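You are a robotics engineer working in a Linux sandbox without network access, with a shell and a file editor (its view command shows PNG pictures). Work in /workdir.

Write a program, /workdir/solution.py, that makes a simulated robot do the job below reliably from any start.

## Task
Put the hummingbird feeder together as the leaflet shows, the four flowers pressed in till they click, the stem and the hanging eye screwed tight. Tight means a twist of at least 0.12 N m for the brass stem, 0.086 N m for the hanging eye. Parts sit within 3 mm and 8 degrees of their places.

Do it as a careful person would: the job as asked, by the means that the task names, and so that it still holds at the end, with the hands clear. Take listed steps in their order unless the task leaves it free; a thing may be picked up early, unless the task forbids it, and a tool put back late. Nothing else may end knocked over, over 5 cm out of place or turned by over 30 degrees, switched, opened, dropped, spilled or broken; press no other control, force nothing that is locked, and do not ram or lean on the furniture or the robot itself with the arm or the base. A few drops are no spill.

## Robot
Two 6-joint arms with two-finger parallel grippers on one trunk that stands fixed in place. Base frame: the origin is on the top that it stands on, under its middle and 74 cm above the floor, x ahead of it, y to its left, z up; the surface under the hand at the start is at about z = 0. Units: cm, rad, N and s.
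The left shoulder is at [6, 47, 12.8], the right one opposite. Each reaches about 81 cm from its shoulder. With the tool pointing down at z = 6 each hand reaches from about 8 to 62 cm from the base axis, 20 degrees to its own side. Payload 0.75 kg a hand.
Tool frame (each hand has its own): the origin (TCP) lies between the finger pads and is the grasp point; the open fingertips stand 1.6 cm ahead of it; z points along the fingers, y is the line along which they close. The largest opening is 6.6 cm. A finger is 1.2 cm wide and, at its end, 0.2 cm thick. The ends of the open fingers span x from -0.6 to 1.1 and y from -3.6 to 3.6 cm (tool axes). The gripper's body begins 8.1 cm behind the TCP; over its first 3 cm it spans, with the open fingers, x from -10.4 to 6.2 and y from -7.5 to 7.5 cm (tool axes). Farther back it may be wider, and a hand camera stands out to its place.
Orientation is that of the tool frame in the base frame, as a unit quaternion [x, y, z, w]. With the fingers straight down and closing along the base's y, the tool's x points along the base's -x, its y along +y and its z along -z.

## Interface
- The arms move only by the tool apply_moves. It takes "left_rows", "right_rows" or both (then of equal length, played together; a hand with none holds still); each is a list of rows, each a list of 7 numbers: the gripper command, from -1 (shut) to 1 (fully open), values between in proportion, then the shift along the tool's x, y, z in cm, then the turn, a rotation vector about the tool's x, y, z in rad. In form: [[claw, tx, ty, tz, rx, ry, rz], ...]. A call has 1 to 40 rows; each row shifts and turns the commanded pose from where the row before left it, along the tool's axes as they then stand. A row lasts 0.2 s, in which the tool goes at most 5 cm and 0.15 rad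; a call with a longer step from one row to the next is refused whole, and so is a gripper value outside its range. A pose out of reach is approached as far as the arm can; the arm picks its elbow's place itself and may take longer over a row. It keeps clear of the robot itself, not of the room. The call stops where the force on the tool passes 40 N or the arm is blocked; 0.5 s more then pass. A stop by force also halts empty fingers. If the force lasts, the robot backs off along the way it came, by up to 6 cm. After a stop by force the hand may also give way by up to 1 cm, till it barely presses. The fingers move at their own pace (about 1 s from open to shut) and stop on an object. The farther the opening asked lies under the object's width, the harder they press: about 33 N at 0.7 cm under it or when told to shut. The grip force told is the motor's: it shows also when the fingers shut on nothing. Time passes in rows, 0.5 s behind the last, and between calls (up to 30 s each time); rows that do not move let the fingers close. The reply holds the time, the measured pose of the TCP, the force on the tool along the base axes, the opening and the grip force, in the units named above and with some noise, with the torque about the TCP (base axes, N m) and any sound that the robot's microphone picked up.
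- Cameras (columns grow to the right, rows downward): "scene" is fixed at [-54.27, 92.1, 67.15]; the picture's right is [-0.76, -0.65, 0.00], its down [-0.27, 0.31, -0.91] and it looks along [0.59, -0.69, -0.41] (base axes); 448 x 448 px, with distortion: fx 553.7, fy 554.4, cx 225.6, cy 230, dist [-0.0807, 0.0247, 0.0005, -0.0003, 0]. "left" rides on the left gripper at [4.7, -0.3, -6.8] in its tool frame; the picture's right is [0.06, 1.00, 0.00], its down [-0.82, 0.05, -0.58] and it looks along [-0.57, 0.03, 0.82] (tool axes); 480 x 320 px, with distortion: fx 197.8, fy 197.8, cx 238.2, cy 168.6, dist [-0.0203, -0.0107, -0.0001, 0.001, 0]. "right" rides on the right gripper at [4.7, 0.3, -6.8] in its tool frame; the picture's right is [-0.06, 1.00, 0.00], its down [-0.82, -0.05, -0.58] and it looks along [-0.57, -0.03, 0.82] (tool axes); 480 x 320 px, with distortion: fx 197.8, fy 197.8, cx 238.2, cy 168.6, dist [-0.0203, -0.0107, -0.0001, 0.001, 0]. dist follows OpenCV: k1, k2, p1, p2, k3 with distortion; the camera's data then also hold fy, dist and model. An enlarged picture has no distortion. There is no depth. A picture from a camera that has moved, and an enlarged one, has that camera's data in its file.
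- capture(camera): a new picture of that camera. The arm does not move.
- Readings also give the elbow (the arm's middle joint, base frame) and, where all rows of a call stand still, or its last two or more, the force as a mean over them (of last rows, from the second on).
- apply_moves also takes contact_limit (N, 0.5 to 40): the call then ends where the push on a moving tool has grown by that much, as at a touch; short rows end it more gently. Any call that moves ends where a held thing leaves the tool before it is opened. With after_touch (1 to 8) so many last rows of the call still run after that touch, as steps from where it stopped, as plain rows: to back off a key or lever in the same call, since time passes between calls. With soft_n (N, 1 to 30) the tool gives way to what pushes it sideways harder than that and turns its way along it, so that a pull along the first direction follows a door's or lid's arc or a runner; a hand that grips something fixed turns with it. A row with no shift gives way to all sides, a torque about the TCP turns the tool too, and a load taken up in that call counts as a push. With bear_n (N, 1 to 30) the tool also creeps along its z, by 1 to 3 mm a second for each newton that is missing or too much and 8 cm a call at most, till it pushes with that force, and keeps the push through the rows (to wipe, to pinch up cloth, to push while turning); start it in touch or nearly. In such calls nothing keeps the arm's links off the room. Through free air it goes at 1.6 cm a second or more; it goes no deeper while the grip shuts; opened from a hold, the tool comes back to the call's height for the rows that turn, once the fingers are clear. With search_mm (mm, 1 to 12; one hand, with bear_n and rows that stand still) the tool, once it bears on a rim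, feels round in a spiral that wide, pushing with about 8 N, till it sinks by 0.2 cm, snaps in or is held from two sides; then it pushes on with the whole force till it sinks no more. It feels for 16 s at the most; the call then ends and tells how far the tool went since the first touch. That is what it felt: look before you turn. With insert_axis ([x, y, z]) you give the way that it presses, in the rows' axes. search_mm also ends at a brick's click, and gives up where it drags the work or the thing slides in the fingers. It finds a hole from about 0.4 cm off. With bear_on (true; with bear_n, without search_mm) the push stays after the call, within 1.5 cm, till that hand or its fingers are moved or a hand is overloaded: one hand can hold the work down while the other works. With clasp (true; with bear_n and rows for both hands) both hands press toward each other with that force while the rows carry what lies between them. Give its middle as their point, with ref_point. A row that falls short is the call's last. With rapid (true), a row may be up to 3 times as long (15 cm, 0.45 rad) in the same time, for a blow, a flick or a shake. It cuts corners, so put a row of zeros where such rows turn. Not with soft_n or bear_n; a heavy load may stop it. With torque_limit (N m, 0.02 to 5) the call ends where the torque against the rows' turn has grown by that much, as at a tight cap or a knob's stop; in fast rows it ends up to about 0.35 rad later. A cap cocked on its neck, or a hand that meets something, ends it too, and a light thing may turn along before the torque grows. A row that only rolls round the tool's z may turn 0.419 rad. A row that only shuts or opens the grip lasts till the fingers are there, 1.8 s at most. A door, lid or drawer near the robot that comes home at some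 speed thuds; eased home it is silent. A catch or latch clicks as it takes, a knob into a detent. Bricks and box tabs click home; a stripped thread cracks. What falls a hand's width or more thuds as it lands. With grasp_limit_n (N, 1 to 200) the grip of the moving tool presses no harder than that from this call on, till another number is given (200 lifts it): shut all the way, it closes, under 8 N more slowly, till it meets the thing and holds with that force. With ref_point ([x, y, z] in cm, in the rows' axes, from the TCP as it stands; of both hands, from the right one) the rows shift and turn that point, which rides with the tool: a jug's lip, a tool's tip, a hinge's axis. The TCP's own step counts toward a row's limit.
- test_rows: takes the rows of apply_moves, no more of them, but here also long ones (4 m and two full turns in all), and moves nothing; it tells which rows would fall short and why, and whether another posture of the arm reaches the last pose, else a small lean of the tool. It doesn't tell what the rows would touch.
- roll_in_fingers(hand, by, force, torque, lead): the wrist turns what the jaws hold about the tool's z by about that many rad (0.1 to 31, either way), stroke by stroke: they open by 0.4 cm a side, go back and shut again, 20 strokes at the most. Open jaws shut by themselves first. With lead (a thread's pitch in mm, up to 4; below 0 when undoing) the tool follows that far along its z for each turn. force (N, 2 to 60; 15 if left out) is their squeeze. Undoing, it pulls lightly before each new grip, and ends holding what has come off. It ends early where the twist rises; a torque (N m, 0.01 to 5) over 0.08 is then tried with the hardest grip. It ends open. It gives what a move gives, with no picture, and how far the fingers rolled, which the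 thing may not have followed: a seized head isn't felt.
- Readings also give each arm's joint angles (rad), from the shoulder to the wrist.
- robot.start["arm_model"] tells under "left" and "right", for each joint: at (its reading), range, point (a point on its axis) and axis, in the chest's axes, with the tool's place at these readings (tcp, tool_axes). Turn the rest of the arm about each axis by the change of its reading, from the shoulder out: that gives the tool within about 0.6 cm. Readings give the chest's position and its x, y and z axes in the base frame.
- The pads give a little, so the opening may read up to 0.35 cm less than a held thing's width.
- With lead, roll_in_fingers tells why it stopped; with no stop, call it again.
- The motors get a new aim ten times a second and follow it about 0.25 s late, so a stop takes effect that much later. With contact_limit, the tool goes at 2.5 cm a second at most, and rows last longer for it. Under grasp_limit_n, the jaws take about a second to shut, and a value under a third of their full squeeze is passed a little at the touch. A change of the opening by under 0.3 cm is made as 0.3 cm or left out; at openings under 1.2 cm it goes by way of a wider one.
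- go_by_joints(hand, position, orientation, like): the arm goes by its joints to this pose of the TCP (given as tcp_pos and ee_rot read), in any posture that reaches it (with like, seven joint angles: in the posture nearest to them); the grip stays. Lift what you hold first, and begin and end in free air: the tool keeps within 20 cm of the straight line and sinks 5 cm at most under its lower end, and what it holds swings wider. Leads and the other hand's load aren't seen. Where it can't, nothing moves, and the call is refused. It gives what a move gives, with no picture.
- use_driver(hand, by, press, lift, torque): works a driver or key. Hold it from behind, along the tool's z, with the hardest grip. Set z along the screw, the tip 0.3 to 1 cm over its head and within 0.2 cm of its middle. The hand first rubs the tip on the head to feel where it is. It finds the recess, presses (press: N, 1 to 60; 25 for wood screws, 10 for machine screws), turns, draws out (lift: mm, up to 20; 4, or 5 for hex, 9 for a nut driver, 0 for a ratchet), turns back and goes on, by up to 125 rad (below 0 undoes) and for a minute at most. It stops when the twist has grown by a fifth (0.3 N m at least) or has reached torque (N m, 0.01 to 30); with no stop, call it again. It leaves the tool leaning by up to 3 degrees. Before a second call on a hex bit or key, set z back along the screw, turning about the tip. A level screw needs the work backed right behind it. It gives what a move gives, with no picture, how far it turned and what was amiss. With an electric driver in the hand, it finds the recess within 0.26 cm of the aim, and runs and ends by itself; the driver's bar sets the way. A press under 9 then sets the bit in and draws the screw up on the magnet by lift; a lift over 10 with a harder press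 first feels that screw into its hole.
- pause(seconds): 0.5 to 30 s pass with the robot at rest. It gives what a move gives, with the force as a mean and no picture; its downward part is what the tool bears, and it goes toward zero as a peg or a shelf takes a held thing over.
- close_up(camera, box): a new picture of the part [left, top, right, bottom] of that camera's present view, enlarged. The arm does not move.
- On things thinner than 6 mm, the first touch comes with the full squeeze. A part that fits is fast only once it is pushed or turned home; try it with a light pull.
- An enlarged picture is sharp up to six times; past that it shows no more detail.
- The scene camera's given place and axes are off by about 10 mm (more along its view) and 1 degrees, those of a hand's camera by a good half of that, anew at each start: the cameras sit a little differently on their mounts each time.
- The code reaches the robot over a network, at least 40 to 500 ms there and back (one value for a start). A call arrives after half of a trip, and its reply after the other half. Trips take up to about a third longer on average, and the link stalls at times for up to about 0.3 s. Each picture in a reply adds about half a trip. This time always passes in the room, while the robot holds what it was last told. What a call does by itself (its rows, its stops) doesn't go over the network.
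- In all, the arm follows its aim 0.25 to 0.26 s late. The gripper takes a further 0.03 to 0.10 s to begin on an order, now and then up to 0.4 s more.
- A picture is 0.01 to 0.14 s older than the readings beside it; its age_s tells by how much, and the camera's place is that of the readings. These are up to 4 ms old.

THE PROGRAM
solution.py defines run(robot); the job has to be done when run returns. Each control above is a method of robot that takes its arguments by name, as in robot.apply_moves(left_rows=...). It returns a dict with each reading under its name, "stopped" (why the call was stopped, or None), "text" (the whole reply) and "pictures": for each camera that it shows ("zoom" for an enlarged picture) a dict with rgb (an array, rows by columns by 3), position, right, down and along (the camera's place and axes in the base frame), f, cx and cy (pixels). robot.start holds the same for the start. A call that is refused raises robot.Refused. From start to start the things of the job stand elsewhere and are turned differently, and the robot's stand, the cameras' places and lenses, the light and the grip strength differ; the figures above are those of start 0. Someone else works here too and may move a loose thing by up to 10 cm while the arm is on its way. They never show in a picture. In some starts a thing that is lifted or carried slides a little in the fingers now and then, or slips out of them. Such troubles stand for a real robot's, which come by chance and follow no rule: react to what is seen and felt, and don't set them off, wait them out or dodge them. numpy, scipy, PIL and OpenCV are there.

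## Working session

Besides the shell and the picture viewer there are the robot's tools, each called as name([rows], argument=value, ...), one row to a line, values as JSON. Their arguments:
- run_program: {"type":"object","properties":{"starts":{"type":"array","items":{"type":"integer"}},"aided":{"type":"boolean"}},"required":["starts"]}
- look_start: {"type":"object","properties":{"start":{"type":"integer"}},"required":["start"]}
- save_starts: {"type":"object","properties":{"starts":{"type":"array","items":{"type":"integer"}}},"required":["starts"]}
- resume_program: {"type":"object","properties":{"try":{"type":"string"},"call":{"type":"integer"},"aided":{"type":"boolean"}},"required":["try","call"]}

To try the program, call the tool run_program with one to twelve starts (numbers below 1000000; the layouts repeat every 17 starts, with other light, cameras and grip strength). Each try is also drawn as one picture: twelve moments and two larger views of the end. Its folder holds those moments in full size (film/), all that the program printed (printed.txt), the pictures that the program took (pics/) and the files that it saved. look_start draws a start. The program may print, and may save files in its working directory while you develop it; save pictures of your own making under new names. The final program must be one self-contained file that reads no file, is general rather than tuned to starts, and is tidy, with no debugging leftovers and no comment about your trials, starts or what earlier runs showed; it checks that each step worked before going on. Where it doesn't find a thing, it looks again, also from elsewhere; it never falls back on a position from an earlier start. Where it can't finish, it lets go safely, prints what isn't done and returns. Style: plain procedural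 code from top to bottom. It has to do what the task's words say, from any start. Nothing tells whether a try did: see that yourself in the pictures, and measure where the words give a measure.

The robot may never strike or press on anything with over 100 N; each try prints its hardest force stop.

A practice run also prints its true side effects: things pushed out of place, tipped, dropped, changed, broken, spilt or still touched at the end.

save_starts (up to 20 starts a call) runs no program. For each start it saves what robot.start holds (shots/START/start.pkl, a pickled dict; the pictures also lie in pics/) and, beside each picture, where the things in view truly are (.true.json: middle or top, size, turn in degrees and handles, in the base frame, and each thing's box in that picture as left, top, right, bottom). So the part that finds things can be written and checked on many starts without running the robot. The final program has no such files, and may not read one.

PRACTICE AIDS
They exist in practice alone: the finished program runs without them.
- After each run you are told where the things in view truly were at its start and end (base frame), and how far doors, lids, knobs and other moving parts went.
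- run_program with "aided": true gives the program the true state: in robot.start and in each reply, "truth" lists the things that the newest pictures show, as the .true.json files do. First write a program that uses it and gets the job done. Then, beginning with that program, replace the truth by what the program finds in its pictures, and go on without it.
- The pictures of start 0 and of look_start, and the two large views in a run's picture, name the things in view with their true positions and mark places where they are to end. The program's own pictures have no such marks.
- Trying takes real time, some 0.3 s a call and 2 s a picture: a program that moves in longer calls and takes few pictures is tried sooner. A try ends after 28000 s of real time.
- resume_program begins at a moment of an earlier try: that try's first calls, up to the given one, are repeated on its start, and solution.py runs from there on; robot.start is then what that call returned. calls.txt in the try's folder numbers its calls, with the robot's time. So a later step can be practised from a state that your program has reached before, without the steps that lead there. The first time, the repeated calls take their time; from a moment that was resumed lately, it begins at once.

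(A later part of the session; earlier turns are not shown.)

```bash
cd /workdir && cat src/f_calibration.py src/g_finding.py src/z_run.py src/dev.py xlib.py off.py
```

```text
# ---------------------------------------------------------------- calibration

# Spread of the six joint offsets, the camera's shift and the camera's turn on its mount.
ERROR_SPREAD = np.array([0.03, 0.012, 0.012, 0.06, 0.025, 0.06] + [0.7] * 3 + [0.011] * 3)
FINGERTIP = np.array([0.79, 3.3, 1.5])
# Landmark kinds: height, how well it is known, and the pixel noise of a sighting.
LANDMARKS = {"cover": (1.35, 0.03, 0.3), "dish": (2.95, 0.1, 0.5), "moat": (1.0, 0.05, 0.4),
             "flower": (1.6, 0.7, 0.6), "socket": (1.6, 0.03, 0.4)}
# Survey poses of the left hand: x, y, z, yaw, lean toward x, lean toward y; mirrored for the right.
SURVEY = [(32, 7, 29, -0.2, -0.3, -0.3), (32, 4, 28, 2.6, 0.3, -0.3), (35, 21, 28, 2.7, 0.3, 0.0),
          (18, 16, 29, 2.5, 0.3, -0.2), (17, 11, 29, 3.0, 0.3, 0.3), (25, 7, 28, 3.0, 0.3, 0.2),
          (27, 7, 27, 0.5, 0.3, 0.1), (11, 7, 26, 0.6, -0.3, -0.3), (15, 16, 30, 0.8, -0.2, -0.3),
          (25, 27, 28, 1.0, -0.3, -0.2), (32, 31, 24, 0.3, -0.2, -0.2)]


def find_fingertips(views):
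    """Pixels of the open fingers' outer corners: the fingers are what stays dark in every picture."""
    light = np.sort([v["rgb"][..., 0] for v in views], axis=0)[-2]
    finger, table = np.percentile(light[110:220], [10, 75])
    dark = cv2.resize(light, None, fx=4, fy=4, interpolation=cv2.INTER_LINEAR) < (finger + table) / 2
    pixels = (np.argwhere(dark)[:, ::-1] + 0.5) / 4 - 0.5
    pixels = pixels[(pixels[:, 1] > 90) & (pixels[:, 1] < 210)]
    tips = []
    for side in (-1, 1):
        own = pixels[side * (pixels[:, 0] - light.shape[1] / 2) > 0]
        ahead = own @ [-0.7 * side, -1]
        tips.append(own[ahead > ahead.max() - 0.3].mean(axis=0))
    return np.array(tips)


def on_wood(view, spot, radius):
    """The share of bare wood on a ring round a spot of the table, as far as it is in sight."""
    points = circle(radius, 0, 40) + spot * [1, 1, 0]
    pixels = project(view, points)
    pixels = pixels[in_sight(view, points, pixels)]
    return np.sum(sample(colours(view)["wood"], pixels) > 0) / (len(pixels) + 4)


def find_big_part(view, kind):
    """Pixel of the middle of the cover, the dish or the moat, if this picture shows it well."""
    model, mask = single(kind), (colours(view)[COLOUR[kind]] > 0) & ~finger_mask(view)
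    _, _, stats, middles = cv2.connectedComponentsWithStats(cv2.morphologyEx(np.uint8(mask), cv2.MORPH_OPEN, np.ones((3, 3))))
    fits = []
    for area, middle in zip(stats[1:, 4], middles[1:]):
        spot = at_height(view, middle, 1.0) - UP
        size = area * (np.linalg.norm(spot - camera(view)[0]) / view["lens"][0, 0]) ** 2 / (np.pi * RADIUS[kind] ** 2)
        if 0.15 < size < 1.6 and on_wood(view, spot, RADIUS[kind] + 2) > 0.5:
            pose, found = locate(model, spun((spot, np.eye(3)), kind, 0.15), [view], 0.5 * RADIUS[kind], 1.5, [0.05, 0.05, 0.1])
            fits.append((found * len(outline(model, pose, view)[0]) / len(outline(model, pose, view, True)[0]), pose))
    found, pose = max(fits, key=lambda each: each[0], default=(0, None))
    return [(kind, project(view, middle_of(model, pose)), found)] if found > 0.0 else []


def find_landmarks(view):
    """(kind, pixel) of the things in a picture that mark fixed points."""
    light = np.log(view["rgb"][..., 0] + 8)
    shade = cv2.medianBlur((light * 40).astype(np.uint8), 21) / np.float32(40) - light
    found = [("flower", b["pixel"], 1) for b in blobs(view, colours(view)["yellow"] - 0.08, 1.6)
             if 4.0 < b["area"] < 9.0 and b["fill"] > 0.85 and b["on wood"] > 0.6]
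    found += [("socket", b["pixel"], 1) for b in blobs(view, shade - 0.3, 1.6)
              if 0.4 < b["area"] < 1.6 and b["fill"] > 0.92 and b["on wood"] > 0.8]
    return found + [each for kind in ("cover", "dish", "moat") for each in find_big_part(view, kind)]


def group_sightings(views, gates):
    """Group the landmarks of all pictures by where they fall on the table."""
    groups = []
    for kind, gate in gates.items():
        seen = [(i, pixel) for i, view in enumerate(views) for k, pixel, q in view["landmarks"] if k == kind and q > 0.35]
        spots = np.reshape([at_height(views[i], pixel, LANDMARKS[kind][0]) for i, pixel in seen], (-1, 3))
        left = np.ones(len(seen), bool)
        while left.any():
            near = (np.linalg.norm(spots[:, None] - spots, axis=2) < gate) & left & left[:, None]
            members = np.flatnonzero(near[near.sum(axis=1).argmax()])
            left[members] = False
            if len({seen[m][0] for m in members}) > 2:
                groups.append({"kind": kind, "point": np.median(spots[members], axis=0),
                               "seen": [seen[m] for m in members]})
    return groups


def adjust(views, groups):
    """Fit both arms' errors and the landmarks' places to the sightings and the fingertips."""
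    q, lens = (np.array([v[key] for v in views]) for key in ("q", "lens"))
    pos, rot = (np.array([v["read"][k] for v in views]) for k in (0, 1))
    own = {hand: np.array([v["hand"] == hand for v in views]) for hand in HANDS}
    which = np.array([i for g in groups for i, _ in g["seen"]], int)
    what = np.array([n for n, g in enumerate(groups) for _ in g["seen"]], int)
    pixels = np.reshape([pixel for g in groups for _, pixel in g["seen"]], (-1, 2))
    height, slack, noise = np.reshape([LANDMARKS[g["kind"]] for g in groups], (-1, 3)).T

    def misfit(x):
        cam_pos, cam_rot, points, parts = pos.copy(), rot.copy(), x[24:].reshape(-1, 3), []
        for hand, errors in zip(HANDS, x[:24].reshape(2, 12) * ERROR_SPREAD):
            mine = own[hand]
            cam_pos[mine], cam_rot[mine] = true_cameras(hand, q[mine], pos[mine], rot[mine], errors)
            tcp, tool, _ = forward(hand, q[mine] + errors[:6])
            tips = tcp[:, None] + FINGERTIP * [[1, -1, 1], [1, 1, 1]] @ np.swapaxes(tool, 1, 2)
            image = (tips - cam_pos[mine, None]) @ cam_rot[mine] @ np.swapaxes(lens[mine], 1, 2)
            parts.append((np.mean(image[..., :2] / image[..., 2:], axis=0) - state["tips"][hand]).ravel() / 0.4)
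        image = ((points[what] - cam_pos[which])[:, None] @ cam_rot[which] @ np.swapaxes(lens[which], 1, 2))[:, 0]
        off = (image[:, :2] / image[:, 2:] - pixels) / noise[what, None]
        off /= (1 + (off ** 2).sum(axis=1, keepdims=True) / 4) ** 0.3
        return np.concatenate([off.ravel(), *parts, x[:24], (points[:, 2] - height) / slack])

    start = np.concatenate([state["errors"][hand] / ERROR_SPREAD for hand in HANDS] + [g["point"] for g in groups])
    x = least_squares(misfit, start, method="lm", max_nfev=40 * len(start)).x
    state["errors"] = dict(zip(HANDS, x[:24].reshape(2, 12) * ERROR_SPREAD))
    for group, point in zip(groups, x[24:].reshape(-1, 3)):
        group["point"] = point
    for view in views:
        view.pop("fingers", None)
        view.pop("camera", None)


def survey_pose(hand, x, y, z, yaw, lean_x, lean_y):
    side = SIDE[hand]
    return np.array([x, side * y, z], float), pointing_down(side * yaw, (lean_x, side * lean_y))


def calibrate(views):
    """Find both arms' joint offsets and camera mounts from the survey's pictures."""
    for hand in HANDS:
        own = [v for v in views if v["hand"] == hand]
        learn_wood(hand, own)
        state["tips"][hand] = find_fingertips(own)
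    adjust(views, [])
    for view in views:
        view["landmarks"] = find_landmarks(view)
    single_parts = dict.fromkeys(("cover", "dish", "moat"), 8.0)
    for gates in (single_parts, single_parts | {"flower": 2.2}, dict.fromkeys(LANDMARKS, 1.6), dict.fromkeys(LANDMARKS, 1.2)):
        groups = group_sightings(views, gates)
        adjust(views, groups)
    return groups


# ---------------------------------------------------------------- finding things

PLAN_CELL = 0.25
PLAN = np.stack(np.meshgrid(np.arange(-20, 66, PLAN_CELL), np.arange(-62, 62, PLAN_CELL), indexing="ij"), axis=-1)
BLOCK = np.array([5.0, 10.5, 1.6])  # half width, half length, height
SOCKETS = np.array([[-2.6, y] for y in (-7.5, -2.5, 2.5, 7.5)])
# How far each part's axis may be tipped when it lies at rest.
REST_TILTS = {"dish": [0], "cover": [0], "flower": [0, np.pi, 0.92, 1.5], "stem": [0, 1.66], "moat": [0, np.pi],
              "eye": [0, 1.81, 1.5]}
LIKELY, CERTAIN = 0.8, 1.2  # scores of recognise
NEEDED = {"cover": 1, "dish": 1, "moat": 1, "stem": 1, "flower": 4, "eye": 1}


def on_plan(image, points, outside=0):
    cells = np.round((points[..., :2] - PLAN[0, 0]) / PLAN_CELL).astype(int)
    kept = np.clip(cells, 0, np.subtract(image.shape[:2], 1))
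    return np.where((cells == kept).all(axis=-1), image[kept[..., 0], kept[..., 1]], outside)


def blurred(image, width):
    return cv2.GaussianBlur(np.float32(image), (0, 0), width / PLAN_CELL)


def plan_view(views):
    """The tints of the table from straight above, as the median of the views; those of wood where none sees it."""
    points = np.dstack([PLAN, np.full(PLAN.shape[:2], 1.2)]).reshape(-1, 3)
    layers = []
    for view in views:
        pixels = project(view, points)
        seen = in_sight(view, points, pixels) & (unit(points - camera(view)[0])[:, 2] < -0.45)
        layer = cv2.remap(np.float32(np.dstack(against_wood(view))), np.float32(pixels.reshape(PLAN.shape)), None, cv2.INTER_LINEAR)
        layers.append(np.where(seen.reshape(*PLAN.shape[:2], 1), layer, np.inf))
    count = np.isfinite(layers).sum(axis=0)
    middle = np.take_along_axis(np.sort(layers, axis=0), np.array([np.maximum(count - 1, 0) // 2, count // 2]), axis=0)
    return np.moveaxis(np.where(count > 0, middle.mean(axis=0), 0), -1, 0), count[..., 0]


def shade(plan):
    """How much darker than their surroundings the spots of the plan are."""
    return cv2.medianBlur(np.uint8(np.clip(plan[2] * 50 + 180, 0, 255)), 25) / 50 - 3.6 - plan[2]


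def filled_hull(mask):
    """The convex hull of a mask's largest patch."""
    borders = cv2.findContours(np.uint8(mask), cv2.RETR_EXTERNAL, cv2.CHAIN_APPROX_SIMPLE)[0]
    hull = np.zeros(mask.shape, np.uint8)
    if borders:
        cv2.fillConvexPoly(hull, cv2.convexHull(max(borders, key=cv2.contourArea)), 1)
    return hull > 0


def grown(mask, by):
    return distance_transform_edt(~mask, sampling=PLAN_CELL) <= by


def find_table(plan, count):
    """The open table top, and the heights of what stands fixed on it: the robot's feet and the leaflet."""
    maps = surfaces(*plan)
    feet = np.min([np.linalg.norm(PLAN - spot[:2], axis=2) - radius for spot, radius in robot_feet()], axis=0) < 0
    top = filled_hull(~grown((maps["wood"] < 0) | (count == 0), 0.5))
    rim = grown(~top | (PLAN[..., 0] > PLAN[-2, 0, 0]), 1.5)
    paper = grown(~grown((maps["pale"] < 0) | (plan[2] < -0.6), 0.3), 0.8) & top & (PLAN[..., 0] > 20)
    patches = cv2.connectedComponents(np.uint8(paper))[1]
    leaflet = filled_hull(np.isin(patches, patches[paper & rim]))
    depth = np.cumsum(grown(leaflet, 0.5), axis=0) * PLAN_CELL
    return ~grown(~top | feet | (depth > 0), 0.5), np.maximum(np.minimum(2.1 * depth, 28), 45 * feet)


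def robot_feet():
    return [(np.zeros(3), 5.0)] + [(state["shoulder"][hand], 10.5) for hand in HANDS]


def find_block(plan):
    """The pose of the drying block, by its row of sockets and its outline."""
    dark = np.minimum(blurred(shade(plan), 0.25) - blurred(abs(shade(plan)), 1.2), 0.3) * state["table"]
    edges = np.minimum(np.hypot(*np.gradient(blurred(plan[2], 0.2))), 0.1)
    rim = np.vstack([np.linspace(-BLOCK[:2], BLOCK[:2] * way, 20) for way in ([1, -1], [-1, 1])])
    spots, best = PLAN[dark > 0.05], (-np.inf, None)
    for rot in about(2, np.arange(0, 2 * np.pi, 0.02)):
        middles = spots - rot[:2, :2] @ SOCKETS[1]
        score = on_plan(dark, middles[:, None] + SOCKETS @ rot[:2, :2].T).sum(axis=1)
        score += 5 * on_plan(edges, middles[:, None] + np.vstack([rim, -rim]) @ rot[:2, :2].T).mean(axis=1)
        if score.max() > best[0]:
            best = score.max(), (np.append(middles[score.argmax()], 0), rot)
    return best[1]


def on_block(points, margin=0.0):
    pos, rot = state["block"]
    return np.all(abs((points[..., :2] - pos[:2]) @ rot[:2, :2]) < BLOCK[:2] + margin, axis=-1)


def likely_spots(plan, kind):
    """Where on the table the plan has this kind of part's colour, the best first."""
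    maps = surfaces(*plan)
    match = np.clip(maps[COLOUR[kind]] / 0.1 + 0.5, 0, 1)
    if COLOUR[kind] == "brass":
        match = np.maximum(match, np.clip(shade(plan) / 0.4 - 0.4, 0, 1)) * (np.maximum(maps["green"], maps["red"]) < 0)
    match = blurred(match * state["table"], 0.55 * RADIUS[kind])
    size = 2 * int(RADIUS[kind] / PLAN_CELL) + 1
    peaks = (match == cv2.dilate(match, np.ones((size, size)))) & (match > 0.2)
    return [np.append(spot, 0) for spot in PLAN[peaks][np.argsort(-match[peaks])]]


def resting(kind, spot, rot, floor):
    """The pose of a part turned by rot that lies on a floor with its middle over spot."""
    middle = rot @ UP * LENGTH[kind] / 2
    return np.append(spot[:2] - middle[:2], floor - (skin(kind) @ rot[2]).min()), rot


def recognise(kind, spot, views, within):
    """Score and pose of the way of lying near a spot that explains the pictures best."""
    floors = [floor for floor, there in ((0, not on_block(spot, -1.5)), (BLOCK[2], on_block(spot, 1.0))) if there]
    found = []
    for floor in floors:
        for tilt in REST_TILTS[kind]:
            level = abs(np.sin(tilt)) < 0.1
            rots = about(2, np.arange(0, 0.1 if level else 2 * np.pi, 0.2)) @ about(0, tilt)
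            poses = [resting(kind, spot, rot, floor) for rot in rots]
            if level or kind == "flower":
                poses = [each for pose in poses for each in spun(pose, kind, 0.2 if level else 0.42)]
            give = (0.25, [0.03, 0.03, 0.2]) if level else (0.6, 0.2)
            pose, share = locate(single(kind), poses, views, within, [1, 1, give[0]], give[1])
            found.append((share + np.mean([search(single(kind), [pose], view, 0)[0][0] for view in views]), pose))
            if found[-1][0] > CERTAIN and level:
                return found[-1]
    return max(found, key=lambda each: each[0])


def best_views(views, spot, radius, count):
    """The views that show a spot whole and from nearest by."""
    points = circle(radius, 1.5, 12) + spot
    worth = [in_sight(view, points, project(view, points)).mean() ** 4 / np.linalg.norm(spot - camera(view)[0]) for view in views]
    return [views[i] for i in np.argsort(worth)[::-1][:count]]


def centre(part):
    return middle_of(single(part["kind"]), part["pose"])


def unclaimed(spot, parts):
    """Whether none of these parts stands on a spot."""
    return all(np.linalg.norm((centre(part) - spot)[:2]) > min(RADIUS[part["kind"]], 3) + 0.6 for part in parts)


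def spot_parts(kind, views, plan, others):
    """The parts of a kind that the views show, apart from the others, the surest first."""
    found = []
    for spot in [spot for spot in likely_spots(plan, kind) if unclaimed(spot, others)][:7]:
        score, pose = recognise(kind, spot, best_views(views, spot, RADIUS[kind] + 1, 4), 1.5 + 0.1 * RADIUS[kind])
        found.append({"kind": kind, "pose": pose, "score": score})
        if sum(part["score"] > 1.0 for part in found) >= NEEDED[kind]:
            break
    found.sort(key=lambda part: -part["score"])
    return [part for i, part in enumerate(found) if part["score"] > LIKELY - 0.2 and unclaimed(centre(part), found[:i])]


def take_stock(views):
    """Note the table, the block and all parts."""
    plan, count = plan_view(views)
    state["table"], state["fixtures"] = find_table(plan, count)
    state["block"], state["parts"] = find_block(plan), []
    for kind, needed in NEEDED.items():
        state["parts"] += spot_parts(kind, views, plan, state["parts"])[:needed]


def begin(robot):
    start = robot.start
    state.clear()
    state.update(robot=robot, reading=start, wood={}, tips={}, heard=[], errors={hand: np.zeros(12) for hand in HANDS},
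                 claw=dict.fromkeys(HANDS, FULL_OPENING))
    state["shoulder"] = {hand: np.add(start["arm_model"][hand]["point"][1], start["chest position"]) for hand in HANDS}
    state["aim"] = {hand: read_pose(hand) for hand in HANDS}


def fly(hand, goal):
    follow(hand, sweep(hand, joints(hand), joints_for(hand, *goal)))


def park_pose(hand):
    return survey_pose(hand, 33, 38, 25, 0, 0, 0)


def survey():
    views = []
    for hand in HANDS:
        fly(hand, park_pose(hand))
    for hand in HANDS:
        for pose in SURVEY:
            fly(hand, survey_pose(hand, *pose))
            views.append(capture(hand))
        fly(hand, park_pose(hand))
    return views


def run(robot):
    begin(robot)
    views = survey()


# ================================================================ DEV ONLY
import pickle, time, traceback
np.set_printoptions(precision=2, suppress=True, linewidth=170)
LOG = []
class Spy:
    def __init__(s, robot): s.r = robot; s.start = robot.start; s.Refused = robot.Refused; s.n = 0; s.truth = robot.start.get('truth')
    def __getattr__(s, name):
        def call(**kw):
            r = getattr(s.r, name)(**kw); s.n += 1
            if r.get('truth'): s.truth = r['truth']
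            e = {k: v for k, v in r.items() if k != 'pictures'}
            e['pictures'] = {c: dict(p, rgb=cv2.imencode('.jpg', p['rgb'][..., ::-1], [1, 97, cv2.IMWRITE_JPEG_SAMPLING_FACTOR, cv2.IMWRITE_JPEG_SAMPLING_FACTOR_444])[1]) for c, p in r.get('pictures', {}).items()}
            LOG.append((name, kw, e))
            if r.get('stopped'): print('   [%d] stopped:' % s.n, r['stopped'])
            return r
        return call
def dev_truth(name):
    return [t for t in (state['robot'].truth or []) if name in t['name']]
main_run = run
def run(robot):
    t0 = time.time()
    try:
        main_run(Spy(robot))
    except Exception:
        traceback.print_exc(file=__import__('sys').stdout)
    finally:
        st = {k: v for k, v in robot.start.items() if k != 'pictures'}
        pickle.dump(dict(start=st, log=LOG), open('log.pkl', 'wb'))
        print('real', round(time.time() - t0), 'cpu', round(time.process_time()))

# ---- experiment helpers
def xbegin(robot, s):
    st = robot.start
    state.clear()
    state.update(robot=robot, reading=st, wood={}, tips={}, heard=[], errors={h: np.array(ERRS[s][h]) for h in HANDS}, claw=dict.fromkeys(HANDS, FULL_OPENING))
    state["shoulder"] = {h: np.array([6, 47 * SIDE[h], 12.8]) for h in HANDS}
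    state["aim"] = {h: read_pose(h) for h in HANDS}; state["trail"] = {h: -JOG / 4 for h in HANDS}
def mark(name):
    pickle.dump({k: state[k] for k in ('aim', 'claw', 'reading')} | {'reading': {k: v for k, v in state['reading'].items() if k != 'pictures'}}, open('mark_%s.pkl' % name, 'wb'))
    print('== mark', name, 'call', state['robot'].n, 'aim', repr({h: (state['aim'][h][0].round(3).tolist(), Rotation.from_matrix(state['aim'][h][1]).as_rotvec().round(4).tolist()) for h in HANDS}), state['claw'])
def unmark(aim, claw):
    state['aim'] = {h: (np.array(a[0]), turn(a[1])) for h, a in aim.items()}; state['claw'] = claw
def say(h, tag, text=False):
    r = state['reading']; p, R = tool_pose(h)
    print('[%d] %s t=%.1f' % (state['robot'].n, tag, r['clock']), p, 'lean', np.degrees(R[:2, 2]), 'push %.1f' % push(h), 'Mz', r[h + '_moment'][2], 'w', opening(h), r[h + '_grasp_force'], 'lag', ((aimed_joints(h) - joints(h)) * 1000).round().astype(int), state['heard'])
    state['heard'] = []
    if text: print('    ', ' | '.join(l for l in r['text'].split('\n') if not l.startswith(('left_', 'right_', 'chest', 'clock')))[:700])
def P(x, y, z, yaw, lean=(0, 0)):
    return np.array([x, y, z], float), pointing_down(yaw, lean)
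def snap(h, *names, box=(140, 60, 340, 240)):
    state['robot'].close_up(camera=h, box=list(box))
    state['robot'].capture(camera='scene')
    for n in names:
        for t in dev_truth(n): print('      truth', t['name'], t['centre'], t['yaw'], t['tilt'], t['foot_top_z'])
def rise(h, z):
    p, R = tool_pose(h); go(h, (np.array([p[0], p[1], z]), R))
def spin(h, by, step=0.4, rest=1, **o):
    p, R = state['aim'][h]
    return play(h, between((p, R), (p, R @ about(2, by)), 1, step), rest=rest, **o)
def spin(h, by, step=0.4, rest=1, **o):
    p, R = state['aim'][h]; n = int(abs(by) / step) + 1
    return play(h, [(p, R @ about(2, by * (i + 1) / n)) for i in range(n)], rest=rest, **o)
def tr(*names):
    state['robot'].capture(camera='scene')
    return ' '.join('%s %s y%d t%d z%s' % (n, t['centre'][:2], t['yaw'], t['tilt'], t['foot_top_z']) for n in names for t in dev_truth(n))
def q5lag(h):
    return turn_between(read_pose(h)[1], state['aim'][h][1]) @ read_pose(h)[1][:, 2]
def dz(h, d, **o):
    return play(h, between(state['aim'][h], shifted(state['aim'][h], [0, 0, d]), 0.5), **o)
PAD = np.array([0.3, 0, 0])
def spin_about(h, by, step=0.14, rest=1, point=PAD, **o):
    p, R = state['aim'][h]; n = int(abs(by) / step) + 1; c = p + R @ point
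    Rs = [R @ about(2, by * (i + 1) / n) for i in range(n)]
    return play(h, [(c - Q @ point, Q) for Q in Rs], rest=rest, **o)
def PP(x, y, z, yaw, lean=(0, 0)):
    R = pointing_down(yaw, lean); return np.array([x, y, z]) - R @ PAD, R
def yaw_of(h):
    R = tool_pose(h)[1]; return np.arctan2(-R[1, 0], -R[0, 0])
def resync(h):
    p, R = state['aim'][h]
    state['reading'] = state['robot'].go_by_joints(hand=h, position=p.tolist(), orientation=Rotation.from_matrix(R).as_quat().tolist())
LOW = np.array([0.85, 0, 1.55])
def TP(at, yaw, tilt, point=LOW):
    R = pointing_down(yaw, tilt * np.array([np.cos(yaw), np.sin(yaw)])); return np.array(at, float) - R @ point, R
def back(pose, d):
    return pose[0] - d * pose[1][:, 2], pose[1]
def mom(h):
    return np.array(state['reading'][h + '_moment']), np.array(state['reading'][h + '_wrist_force'])
def come(h, g, point, clear, tag):
    n = state['robot'].n
    go(h, raised(h, g, clear)); settle(h, g, point); n1 = state['robot'].n - n
    p, R = landing(h, point, (g[0] + g[1] @ point)[2]); e0 = p + R @ point - g[0] - g[1] @ point
    return n1, e0
def land(h, g, point, clear, tag, limit=11, step=0.8, below=0):
    n1, e0 = come(h, g, point, clear, tag); n = state['robot'].n
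    ok = sink(h, point, (g[0] + g[1] @ point)[2] - below, limit, step); p, R = tool_pose(h)
    print(tag, 'settle calls', n1, e0, 'sink calls', state['robot'].n - n, ok, 'err', p + R @ point - g[0] - g[1] @ point, 'push %.1f' % push(h))
"""offline helpers: load a run's log and rebuild views"""
import pickle, cv2, numpy as np, glob, importlib, sys
import core as C
np.set_printoptions(precision=2, suppress=True, linewidth=170)
def path(s): return glob.glob('runs/03[01]_start%d/log.pkl' % s)[0]
class Fake:
    def __init__(s, st): s.start = st
def dec(p): return dict(p, rgb=cv2.imdecode(p['rgb'], 1)[..., ::-1].copy())
def load(f):
    D = pickle.load(open(f, 'rb'))
    C.begin(Fake(D['start']))
    views = []; truth = {}; last = None
    for n, (name, kw, r) in enumerate(D['log']):
        if 'left_joint angles' in r: C.state['reading'] = r
        for c, p in r['pictures'].items():
            h = kw.get('camera')
            if h in C.HANDS:
                p = dec(p); v = C.make_view(h, p); v['n'] = n + 1; v['truth'] = r.get('truth'); v['next'] = next((q['truth'] for _, _, q in D['log'][n + 1:n + 2] if q.get('truth')), []); views.append(v)
        for t in r.get('truth') or []: truth[(t['name'], tuple(t['centre']))] = t
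    return D, views, list(truth.values())

def tpose(t, kind):
    """true pose from a truth record (upright or simple cases)"""
    c = np.array(t['centre'], float); R = C.about(2, np.radians(t['yaw'])) @ C.about(0, np.radians(t['tilt']))
    return c - R @ (C.UP * C.LENGTH[kind] / 2), R
def draw(v, items, size=300, pad=1.25, col=(0, 255, 255), text=''):
    """crop round the shapes with outlines drawn"""
    P = [C.outline(m, p, v)[2] for m, p in items]; A = np.vstack(P)
    if len(A) < 3: return np.zeros((size, size, 3), np.uint8)
    c = (A.min(0) + A.max(0)) / 2; r = max(np.ptp(A, axis=0).max() / 2 * pad, 8); k = size / 2 / r
    M = np.array([[k, 0, size / 2 - k * c[0]], [0, k, size / 2 - k * c[1]]])
    im = cv2.warpAffine(np.clip(v['rgb'], 0, 255).astype(np.uint8), M, (size, size), flags=cv2.INTER_CUBIC)
    im = (255 * (im / 255.) ** 0.75).astype(np.uint8)
    for Q, cl in zip(P, [col, (255, 0, 255), (0, 255, 0), (255, 255, 255)] * 5):
        for x, y in Q @ M[:, :2].T + M[:, 2]: cv2.circle(im, (int(x * 8), int(y * 8)), 6, cl, -1, cv2.LINE_AA, 3)
    cv2.putText(im, text, (2, 11), 0, 0.38, (255, 255, 255), 1, cv2.LINE_AA)
    return im
```

```bash
cd /workdir && cat v5.py c2.py && cat tab.py && cat common.py && for f in x13.py x14.py x15.py x16.py x17.py; do echo "#### $f"; cat $f; done
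```

```text
from off import *
from common import grid
import time
cal=pickle.load(open('cal.pkl','rb')); ims=[]; out={}
for s in map(int,sys.argv[1:]) if len(sys.argv)>1 else range(17):
    D,V,T=load(path(s)); C.state.update(cal[s]); t0=time.time()
    C.take_stock(V); w=[]
    for p in C.state['parts']:
        t=min([t for t in T if p['kind'] in t['name']],key=lambda t:np.linalg.norm(t['centre']-C.centre(p)))
        w.append('%s%d:%.0f(%.2f)e%.1f'%(p['kind'][0],t['tilt'],np.degrees(np.arccos(p['pose'][1][2,2])),p['score'],np.linalg.norm(C.centre(p)-t['centre'])))
    print(s,'%.0fs'%(time.time()-t0),len(w),' '.join(w))
    plan=C.plan_view(V)[0]
    im=np.dstack([np.clip(128+plan[2]*100,0,255)]*3); im[~C.state['table']]*=[1,.5,.5]; im[...,2]+=C.state['fixtures']*4; im[C.on_block(C.PLAN)]*=[.8,1,.8]
    ims.append(cv2.resize(im[::-1,::-1].clip(0,255).astype(np.uint8),None,fx=.7,fy=.7,interpolation=cv2.INTER_AREA))
    out[s]={k:C.state[k] for k in ('errors','wood','tips','table','fixtures','block','parts','shoulder')}
grid(ims,5)
if len(out)==17: pickle.dump(out,open('stock.pkl','wb'))
from off import *
import time
out={}; Q={k:([],[]) for k in ('cover','dish','moat')}
for s in map(int,sys.argv[1:]) if len(sys.argv)>1 else range(17):
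    D,V,T=load(path(s)); t0=time.time()
    G=C.calibrate(V)
    line=[]
    for g in G:
        if g['kind']=='socket': line.append('s%d'%len(g['seen'])); continue
        d=g['point'][:2]-np.array([t['centre'] for t in T if g['kind'] in t['name']])[:,:2]; d=d[np.linalg.norm(d,axis=1).argmin()]
        line.append('%s%d:%.1f'%(g['kind'][0],len(g['seen']),np.linalg.norm(d)))
    for v in V:
        for k,p,q in v['landmarks']:
            if k in Q:
                g=[g['point'] for g in G if g['kind']==k] or [np.array([t['centre'] for t in T if k in t['name']][0])]
                Q[k][int(np.linalg.norm(C.project(v,g[0])-p)>3)].append(q)
    print(s,'%.0fs'%(time.time()-t0),' '.join(line))
    out[s]={k:C.state[k] for k in('errors','wood','tips')}
for k,(a,b) in Q.items(): print(k,'good',len(a),np.percentile(a,[0,5,25,50,100]),'bad',len(b),np.sort(b)[-12:])
if len(out)==17: pickle.dump(out,open('cal.pkl','wb'))
import json,pickle,numpy as np
from PIL import Image
for s in range(17):
    T={}
    st=pickle.load(open(f'shots/{s}/start.pkl','rb'))
    seen=[]
    for c in ['scene','left','right']:
        for t in json.load(open(f'shots/{s}/pics/000_{c}.true.json'))['things']:
            k=(t['name'],tuple(t['centre']))
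            if k not in T: T[k]=t
    print('== start',s, st['left_tcp_pos'],st['right_tcp_pos'], st['chest position'], st['pictures']['scene']['position'])
    for k,t in sorted(T.items()):
        print('   ',t['name'],t['centre'],t['size'],t['yaw'],t['tilt'],t['foot_top_z'], {a:b for a,b in t.items() if a not in('name','centre','size','yaw','tilt','foot_top_z','box')} or '')
ims=[Image.open(f'shots/{s}/pics/000_scene.png') for s in range(17)]
W=Image.new('RGB',(448*4,448*3))
for i in range(12): W.paste(ims[i],(448*(i%4),448*(i//4)))
W.save('m1.png')
import pickle,cv2,numpy as np
np.set_printoptions(precision=2, suppress=True, linewidth=170)
def load(f):
    D=pickle.load(open(f,'rb'))
    for L in D['log']:
        if L['pic']['rgb'].ndim<3: L['pic']['rgb']=cv2.imdecode(L['pic']['rgb'],1)
    return D
def grid(ims,cols,out='m1.png'):
    H=max(i.shape[0] for i in ims);W=max(i.shape[1] for i in ims)
    ims=[np.pad(i if i.ndim==3 else np.dstack([i]*3),((0,H-i.shape[0]),(0,W-i.shape[1]),(0,0))) for i in ims]
    ims+= [np.zeros_like(ims[0])]*(-len(ims)%cols)
    cv2.imwrite(out,np.vstack([np.hstack(ims[i:i+cols]) for i in range(0,len(ims),cols)])[...,::-1])
#### x13.py
def f(v): return ' '.join('%4.0f' % x for x in np.clip(v * 1000, -999, 999))
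def run(robot):
    xbegin(robot, 10); rng = np.random.default_rng(0)
    for h in HANDS: fly(h, park_pose(h))
    for h in ('right',):
        fly(h, P(24, 8 * SIDE[h], 22, -1.2 * SIDE[h])); go(h, P(24, 8 * SIDE[h], 17, -1.2 * SIDE[h]))
        c0 = aimed_joints(h)
        for name, mask, seq in (('1row', [0, 0, 0, 1, 1, 0], [-20]), ('2rows', [0, 0, 0, 1, 1, 0], [-20, -20]), ('ramp', [0, 0, 0, 1, 1, 0], [-20, -20, -10]), ('degauss', [0, 0, 0, 1, 1, 0], [-16, -16, 12, 12]),
                           ('all', [.5, 0, .8, 1, 1, 1], [-20, -20])):
            L = []; E = []; D = []
            mask = np.array(mask)
            for i in range(12):
                c = c0 + mask * rng.uniform(-0.008, 0.008, 6); q0 = joints(h)
                drive(h, [c + mask * s / 1000 for s in seq] + [c])
                L.append(c - joints(h)); D.append((joints(h) - q0) * (mask == 0))
                q = joints(h); E.append((forward(h, c)[0] - read_pose(h)[0]) @ about(2, q[0]))
            L, E, D = map(np.array, (L, E, D))
            print(name, 'lag mean', f(L.mean(0)), 'std', (L.std(0) * 1000).round(1), 'pos std', E.std(0), 'others', f(np.abs(D).max(0)))
            print('   q3', f(L[:, 3]), '| q4', f(L[:, 4]))
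            print('   out', f(E[:, 0] / 10), '| side', f(E[:, 1] / 10))
#### x14.py
def come(h, g, point, clear, tag):
    n = state['robot'].n
    go(h, raised(h, g, clear)); settle(h, g, point); n1 = state['robot'].n - n
    p, R = landing(h, point, (g[0] + g[1] @ point)[2]); e0 = p + R @ point - g[0] - g[1] @ point
    return n1, e0
def land(h, g, point, clear, tag, limit=11, step=0.8, below=0):
    n1, e0 = come(h, g, point, clear, tag); state['robot'].capture(camera=h); n = state['robot'].n
    ok = sink(h, point, (g[0] + g[1] @ point)[2] - below, limit, step); p, R = tool_pose(h)
    print(tag, 'settle calls', n1, e0, 'sink calls', state['robot'].n - n, ok, 'err', p + R @ point - g[0] - g[1] @ point, 'push %.1f' % push(h))
def eye_pose():
    tr(); t = dev_truth('eye')[0]; return np.array(t['centre']), np.radians(t['yaw']), t['tilt']
def run(robot):
    xbegin(robot, 8)
    unmark({'left': ([37.056, 35.739, 23.736], [0.052, 3.1092, -0.0239]), 'right': ([37.39, -35.402, 23.042], [0.0728, 3.1234, 0.0217])}, {'left': 6.6, 'right': 4.6})
    h = 'right'; a = np.radians(36); TIP = np.array([0.3, 0, 1.5])
    b = np.array([15.34, -24.17, 0.45]); g = TP(b, a, 0, TIP)
    fly(h, shifted(g, [0, 0, 16])); set_claw(h, 4.0); land(h, g, TIP, 2.5, 'pick')
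    set_claw(h, 0, grasp_limit_n=20); say(h, 'shut'); rise(h, 18); robot.capture(camera=h); print(tr('eye'))
    b = np.array([40, -33, 0.5]); w = np.arctan2(14, 34); a = w + np.pi / 2; g = TP(b, a, 0, TIP)
    fly(h, shifted(g, [0, 0, 16])); land(h, g, TIP, 1.5, 'put', step=0.4); set_claw(h, 4.0); rise(h, 10); print(tr('eye'))
    c, yaw, t = eye_pose(); a = yaw - np.pi / 2; print('heading', a, w + np.pi / 2)
    d = np.array([np.cos(a), np.sin(a), 0]); b = c - 1.3 * d; b[2] = 1.11
    GR = np.array([0.3, 0, 0.85])
    g = TP(b, a, -0.66, GR); print(joints_for(h, *g))
    fly(h, shifted(g, [0, 0, 8])); land(h, g, GR, 2.5, 'tilt pick'); robot.capture(camera=h)
    set_claw(h, 0); say(h, 'shut'); rise(h, 8); robot.capture(camera=h); print(tr('eye'))
    g = TP([b[0], b[1], 1.05], a, 0.87, GR); print(joints_for(h, *g))
    fly(h, shifted(g, [0, 0, 6])); print(tr('eye')); land(h, g, GR, 1.5, 'stand', step=0.3, below=0.2); robot.capture(camera=h); print(tr('eye'))
    set_claw(h, 4.5); print(tr('eye')); robot.capture(camera=h); go(h, back(tool_pose(h), 6)); rise(h, 12); print(tr('eye'))
    mark('standing')
#### x15.py
def run(robot):
    xbegin(robot, 8)
    unmark({'left': ([37.056, 35.739, 23.736], [0.052, 3.1092, -0.0239]), 'right': ([42.497, -37.331, 13.436], [-2.0115, 1.4636, 0.9265])}, {'left': 6.6, 'right': 4.5})
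    h = 'right'; TIP = np.array([0.3, 0, 1.5])
    g = TP([40.7, -32.6, 0.4], np.radians(31), 0, TIP)
    fly(h, shifted(g, [0, 0, 10])); resync(h); set_claw(h, 4.0); go(h, shifted(g, [0, 0, 4.5])); land(h, g, TIP, 2.5, 'pick')
    set_claw(h, 0, grasp_limit_n=200); say(h, 'shut'); zg = tool_pose(h)[0][2]; BOT = np.array([0.3, 0, zg])
    rise(h, 20); robot.close_up(camera=h, box=[140, 60, 340, 240]); print(tr('eye', 'stem'))
    x, y = dev_truth('stem')[0]['centre'][:2]; yaw = 1.38 + 1.7
    fly(h, TP([x, y - 5, 18.5], yaw, 0, BOT)); 
    g = TP([x, y, 16.2], yaw, 0, BOT); go(h, raised(h, g, 2.0)); come(h, g, BOT, 1.0, ''); print(tr('eye', 'stem')); robot.capture(camera=h)
    p, R = tool_pose(h); d = (p + R @ BOT)[:2] - dev_truth('eye')[0]['centre'][:2]; print('hand-truth', d)
    x, y = dev_truth('stem')[0]['centre'][:2] + d
    for off in (0.3, 0.2, 0.1, 0.0):
        g = TP([x + off, y, 16.2], yaw, 0, BOT)
        land(h, g, BOT, 1.0, 'off %.1f' % off, limit=10, step=0.2, below=0.7); print(tr('eye', 'stem', 'moat'))
        if dev_truth('eye')[0]['foot_top_z'][0] < 16.05 and dev_truth('eye')[0]['tilt'] < 4: break
    mark('eye_on')
    for i in range(3):
        stop = roll(h, np.pi, 0.14, PAD, torque_limit=0.1); say(h, 'stroke'); print('     ', tr('eye', 'stem', 'moat'))
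        set_claw(h, 4.0); print('     ', tr('eye')); roll(h, -np.pi, 0.4, PAD)
        x, y = dev_truth('stem')[0]['centre'][:2] + d
        g = TP([x, y, 15.9], yaw, 0, BOT); land(h, g, BOT, 0.4, 'again', step=0.3)
        set_claw(h, 0); say(h, 'shut')
    mark('eye3')
#### x16.py
def run(robot):
    xbegin(robot, 8)
    unmark({'left': ([37.056, 35.739, 23.736], [0.052, 3.1092, -0.0239]), 'right': ([12.544, 4.402, 17.723], [-3.1083, 0.1547, 0.012])}, {'left': 6.6, 'right': 0.0})
    h = 'right'; l = 'left'; TIP = np.array([0.3, 0, 1.5])
    set_claw(h, 4.0); print(tr('eye', 'stem', 'cover'))
    x, y = dev_truth('stem')[0]['centre'][:2]; cy = np.radians(dev_truth('cover')[0]['yaw'])
    a = max(cy + np.pi / 4 + np.arange(4) * np.pi / 2, key=lambda a: np.cos(a - 1.2))
    spot = np.array([x + 5.6 * np.cos(a), y + 5.6 * np.sin(a), 3.15]); LOW2 = np.array([-0.25, 0, 1.55])
    g = TP(spot, 1.1, -0.66, LOW2); print(a, joints_for(l, *g))
    set_claw(l, 0); fly(l, shifted(g, [4, 8, 8])); go(l, shifted(g, [0, 0, 3])); land(l, g, LOW2, 1.2, 'hold', limit=15, step=0.25, below=2); print(tr('stem', 'cover'))
    yaw = yaw_of(h)
    for i in range(16):
        x, y = dev_truth('stem')[0]['centre'][:2]; z = dev_truth('eye')[0]['foot_top_z'][0]
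        g = TP([x - 0.1, y, z + 0.35], yaw, 0, TIP); land(h, g, TIP, 0.6, 'again', step=0.3)
        set_claw(h, 0)
        stop = roll(h, np.pi, 0.14, PAD, torque_limit=0.1); say(h, 'stroke'); print('     ', tr('eye', 'stem', 'moat'), 'left %.1f' % push(l))
        if stop: break
        set_claw(h, 4.0); roll(h, -np.pi, 0.4); tr()
    mark('seated')
    for i in range(30):
        roll(h, 0.035, 0.1, PAD); tr(); print(joints(h)[5], round(q5lag(h), 3), state['reading'][h + '_moment'][2], opening(h), [dev_truth(n)[0]['yaw'] for n in ('eye', 'stem', 'dish', 'cover')], state['heard'])
#### x17.py
def run(robot):
    xbegin(robot, 8); state['claw'] = {'left': 0.0, 'right': 0.0}
    h = 'right'; l = 'left'; TIP = np.array([0.3, 0, 1.5])
    roll(h, -0.03, PAD); set_claw(h, 4.0); print(tr('eye', 'stem', 'cover')); rise(h, 19.5); resync(h)
    for i in range(7): bear(l, 22)
    x, y = dev_truth('eye')[0]['centre'][:2]; yaw = np.radians(dev_truth('eye')[0]['yaw'] - 22.5)
    yaw = min([yaw + k * np.pi for k in range(-2, 3)], key=lambda y: abs(y - 2.4))
    g = TP([x - 0.1, y, 15.75], yaw, 0, TIP); fly(h, raised(h, g, 2.5)); land(h, g, TIP, 1.5, 'again', step=0.4)
    set_claw(h, 0); say(h, 'shut'); bear(h, 8); say(h, 'bear')
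    for i in range(26):
        roll(h, 0.09, PAD, 0.05, rest=2); m = state['reading'][h + '_moment'][2]
        if i % 3 == 0: tr()
        print(joints(h)[5], round(q5lag(h), 3), m, opening(h), [[t['yaw'] for t in dev_truth(n)] for n in ('eye', 'stem', 'dish', 'cover')] * (i % 3 == 0), state['heard'], 'push %.1f %.1f' % (push(h), push(l))); state['heard'] = []
    set_claw(h, 4); roll(h, -2.0, PAD); say(h, 'back')
```

View /workdir/start0/pics/000_scene.png

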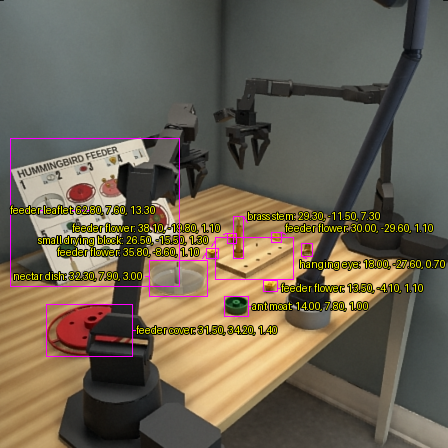

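```bash
cd /workdir && for f in x8.py x9.py x10.py x11.py x12.py; do echo "#### $f"; cat $f; done
```

```text
#### x8.py
def run(robot):
    xbegin(robot, 8)
    unmark({'left': ([37.262, 35.665, 23.053], [0.0523, 3.1288, -0.0136]), 'right': ([20.165, -3.043, 16.8], [-1.2943, 2.8565, 0.0596])}, {'left': 5.5, 'right': 4.4})
    h = 'right'; yaw = 0.9; x, y = 29.3, -16.5
    rise(h, 19); say(h, 'rose'); fly(h, PP(x, y, 18, yaw)); say(h, 'flown'); set_claw(h, 3.6)
    go(h, PP(x, y, 8.6, yaw)); say(h, 'went'); settle(h, PP(x, y, 8.6, yaw)); say(h, 'settled')
    set_claw(h, 0, grasp_limit_n=200); say(h, 'shut'); zg = tool_pose(h)[0][2] - 1.6
    rise(h, 15); say(h, 'lifted'); print(tr('stem', 'block'))
    x, y = dev_truth('dish')[0]['centre'][:2]
    yaw = 3.7
    fly(h, PP(x, y, 16, yaw)); go(h, PP(x, y, zg + 6.3, yaw)); settle(h, PP(x, y, zg + 6.3, yaw), PAD + [0, 0, zg]); say(h, 'over'); print(tr('stem', 'dish'))
    print(sink(h, zg + 5.1, 12)); say(h, 'sunk'); print(tr('stem', 'dish'))
    for i in range(11):
        stop = roll(h, 4.6, 0.14, PAD, torque_limit=0.14); say(h, 'stroke'); print('     ', tr('stem', 'dish', 'cover'))
        if stop: break
        if i == 5: mark('near')
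        set_claw(h, 2.8); roll(h, -2.35 - joints(h)[5]); print('     ', tr('stem', 'dish'))
        x, y = dev_truth('stem')[0]['centre'][:2]
        settle(h, PP(x, y, 12.0, yaw_of(h)), PAD, within=0.12); say(h, 'settled')
        set_claw(h, 0); sink(h, 0, 14, 0.3); say(h, 'pressed')
    mark('tight')
#### x9.py
def mz(h, n=3):
    v = []
    for i in range(n): play(h, [], rest=1); v.append(state['reading'][h + '_moment'][2])
    return v
def run(robot):
    xbegin(robot, 8)
    unmark({'left': ([37.262, 35.665, 23.053], [0.0523, 3.1288, -0.0136]), 'right': ([16.109, 1.857, 10.262], [3.0132, 0.8832, -0.0332])}, {'left': 5.5, 'right': 0.0})
    h = 'right'; say(h, 'start'); print(tr('stem', 'dish'))
    for i in range(16):
        roll(h, 0.015 if i < 8 else 0.08, 0.1, PAD)
        print(joints(h)[5], ((aimed_joints(h) - joints(h)) * 1000).round()[5], mz(h), '%.1f %.2f' % (push(h), tool_pose(h)[0][2]), tr('stem', 'dish'))
    h = 'left'; say(h, 'start')
    for i in range(3):
        roll(h, 2.3, 0.14, PAD); roll(h, -2.3, 0.4); roll(h, -0.2); roll(h, 0.2); print(joints(h), aimed_joints(h)); say(h, 'rolled')
#### x10.py
def run(robot):
    xbegin(robot, 8)
    unmark({'left': ([37.262, 35.665, 23.053], [0.0523, 3.1288, -0.0136]), 'right': ([16.109, 1.857, 10.262], [3.0132, 0.8832, -0.0332])}, {'left': 5.5, 'right': 0.0})
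    h = 'right'; say(h, 'start'); print(tr('stem', 'dish'))
    set_claw(h, 3.0); rise(h, 19.5); fly(h, PP(17, 1, 19.5, 1.35)); say(h, 'up')
    p, R = state['aim'][h]
    state['reading'] = robot.go_by_joints(hand=h, position=p.tolist(), orientation=Rotation.from_matrix(R).as_quat().tolist()); say(h, 'resync', 1)
    for z in (14.0, 12.6, 10.6):
        tr('stem'); x, y = dev_truth('stem')[0]['centre'][:2]
        go(h, PP(x, y, z + 0.5, 1.35)); settle(h, PP(x, y, z, 1.35), PAD, within=0.1); say(h, 'settled')
        set_claw(h, 0); sink(h, 0, 8, 0.3); say(h, 'touch')
        for i in range(3):
            dz(h, -0.5); say(h, 'slide')
        play(h, [], rest=10); say(h, 'rest')
        dz(h, 1.0); set_claw(h, 3.0)
#### x11.py
def run(robot):
    xbegin(robot, 8)
    unmark({'left': ([37.262, 35.665, 23.053], [0.0523, 3.1288, -0.0136]), 'right': ([16.109, 1.857, 10.262], [3.0132, 0.8832, -0.0332])}, {'left': 5.5, 'right': 0.0})
    h = 'right'
    set_claw(h, 4.6); rise(h, 19.5); fly(h, PP(19, -8, 20, 1.35)); resync(h); print(tr('stem', 'dish', 'cover'))
    x, y = dev_truth('stem')[0]['centre'][:2]; cy = np.radians(dev_truth('cover')[0]['yaw'])
    angs = cy + np.pi / 4 + np.arange(4) * np.pi / 2
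    a = max(angs, key=lambda a: np.cos(a - 1.8))
    l = 'left'; set_claw(l, 0)
    spot = np.array([x + 5.8 * np.cos(a), y + 5.8 * np.sin(a), 3.15])
    g = TP(spot + [0, 0, 0.6], -1.34, 0.85)
    fly(l, shifted(g, [0, 3, 10])); go(l, g); settle(l, g, LOW, 0.15); say(l, 'over cover')
    sink(l, 0, 15, 0.25); say(l, 'pressing'); print(tr('stem', 'dish', 'cover')); robot.capture(camera=l)
    w, T = 1.355, 0.68
    at = [x, y, 5.3]
    g = TP(at, w + 0.4, T)
    fly(h, back(g, 12)); go(h, back(g, 3)); robot.capture(camera=h); go(h, g); settle(h, g, LOW); say(h, 'at foot'); robot.capture(camera=h)
    mark('foot')
    set_claw(h, 0, grasp_limit_n=200); say(h, 'shut'); print(tr('stem', 'dish', 'cover')); robot.capture(camera=h)
    lag = aimed_joints(h) - joints(h)
    for d in np.arange(0.3, -0.45, -0.1):
        drive(h, [joints_for(h, *TP(at, w + d + e, T)) + lag for e in (0.05, 0)], rest=2); say(h, 'orbit %.1f yaw %.2f' % (d, yaw_of(h))); print('    ', mom(h), tr('stem', 'dish', 'cover'), 'left push %.1f' % push(l))
    robot.capture(camera=h)
    set_claw(h, 4.6); go(h, back(tool_pose(h), 12)); print(tr('stem', 'dish', 'cover'))
    mark('tightened')
#### x12.py
def run(robot):
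    xbegin(robot, 8)
    unmark({'left': ([18.711, 8.307, 2.327], [1.5576, 1.9237, -0.6281]), 'right': ([11.405, -4.091, 17.845], [-1.094, 2.2523, 0.5043])}, {'left': 0.0, 'right': 4.6})
    h = 'right'; fly(h, PP(16.4, -23.4, 18, 1.2)); resync(h); go(h, PP(16.4, -23.4, 7, 1.2)); robot.capture(camera=h); robot.close_up(camera=h, box=[140, 20, 340, 200])
    rise(h, 20); fly(h, park_pose(h))
    h = 'left'; go(h, shifted(tool_pose(h), [0, 4, 10])); fly(h, PP(40, 14, 18, -0.8)); resync(h); set_claw(h, 6.6)
    x, y = 42.6, 10.6
    go(h, PP(x, y, 6, -0.8)); settle(h, PP(x, y, 5, -0.8), PAD); robot.capture(camera=h)
    go(h, PP(x, y, 2.3, -0.8)); settle(h, PP(x, y, 2.3, -0.8), PAD); say(h, 'down'); robot.capture(camera=h)
    set_claw(h, 0, grasp_limit_n=15); say(h, 'shut'); zg = tool_pose(h)[0][2]; print(tr('moat'))
    rise(h, 20); robot.capture(camera=h); print(tr('moat', 'stem'))
    x, y = dev_truth('stem')[0]['centre'][:2]
    yaw = -1.34; top = 16.2 + zg
    fly(h, PP(x, y + 6, top + 2, yaw)); 
    for off in (-4.5, ):
        g = PP(x + 0.23 * -off, y + off * 0.97, top + 0.6, yaw); go(h, g); settle(h, g, PAD); robot.capture(camera=h)
    g = PP(x, y, top + 0.5, yaw); go(h, g); settle(h, g, PAD); say(h, 'over'); print(tr('moat', 'stem')); robot.capture(camera=h)
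    mark('moat')
    d = np.subtract(dev_truth('stem')[0]['centre'][:2], dev_truth('moat')[0]['centre'][:2])
    for off in (0.4, 0.3, 0.2, 0.1, 0.0):
        g = PP(x + d[0] + off, y + d[1], top + 0.3, yaw); settle(h, g, PAD, 0.04); print(tr('moat', 'stem'))
        ok = sink(h, top - 0.5, 9); say(h, 'sunk %.1f %s' % (off, ok)); print(tr('moat', 'stem'))
        if ok: break
    if ok:
        ok = sink(h, top - 3.2, 10, 0.3); say(h, 'sunk'); print(tr('moat', 'stem')); robot.capture(camera=h)
        set_claw(h, 6.6); print(tr('moat', 'stem')); rise(h, 21); robot.capture(camera=h); fly(h, park_pose(h)); print(tr('moat', 'stem'))
    mark('moat_on')
```

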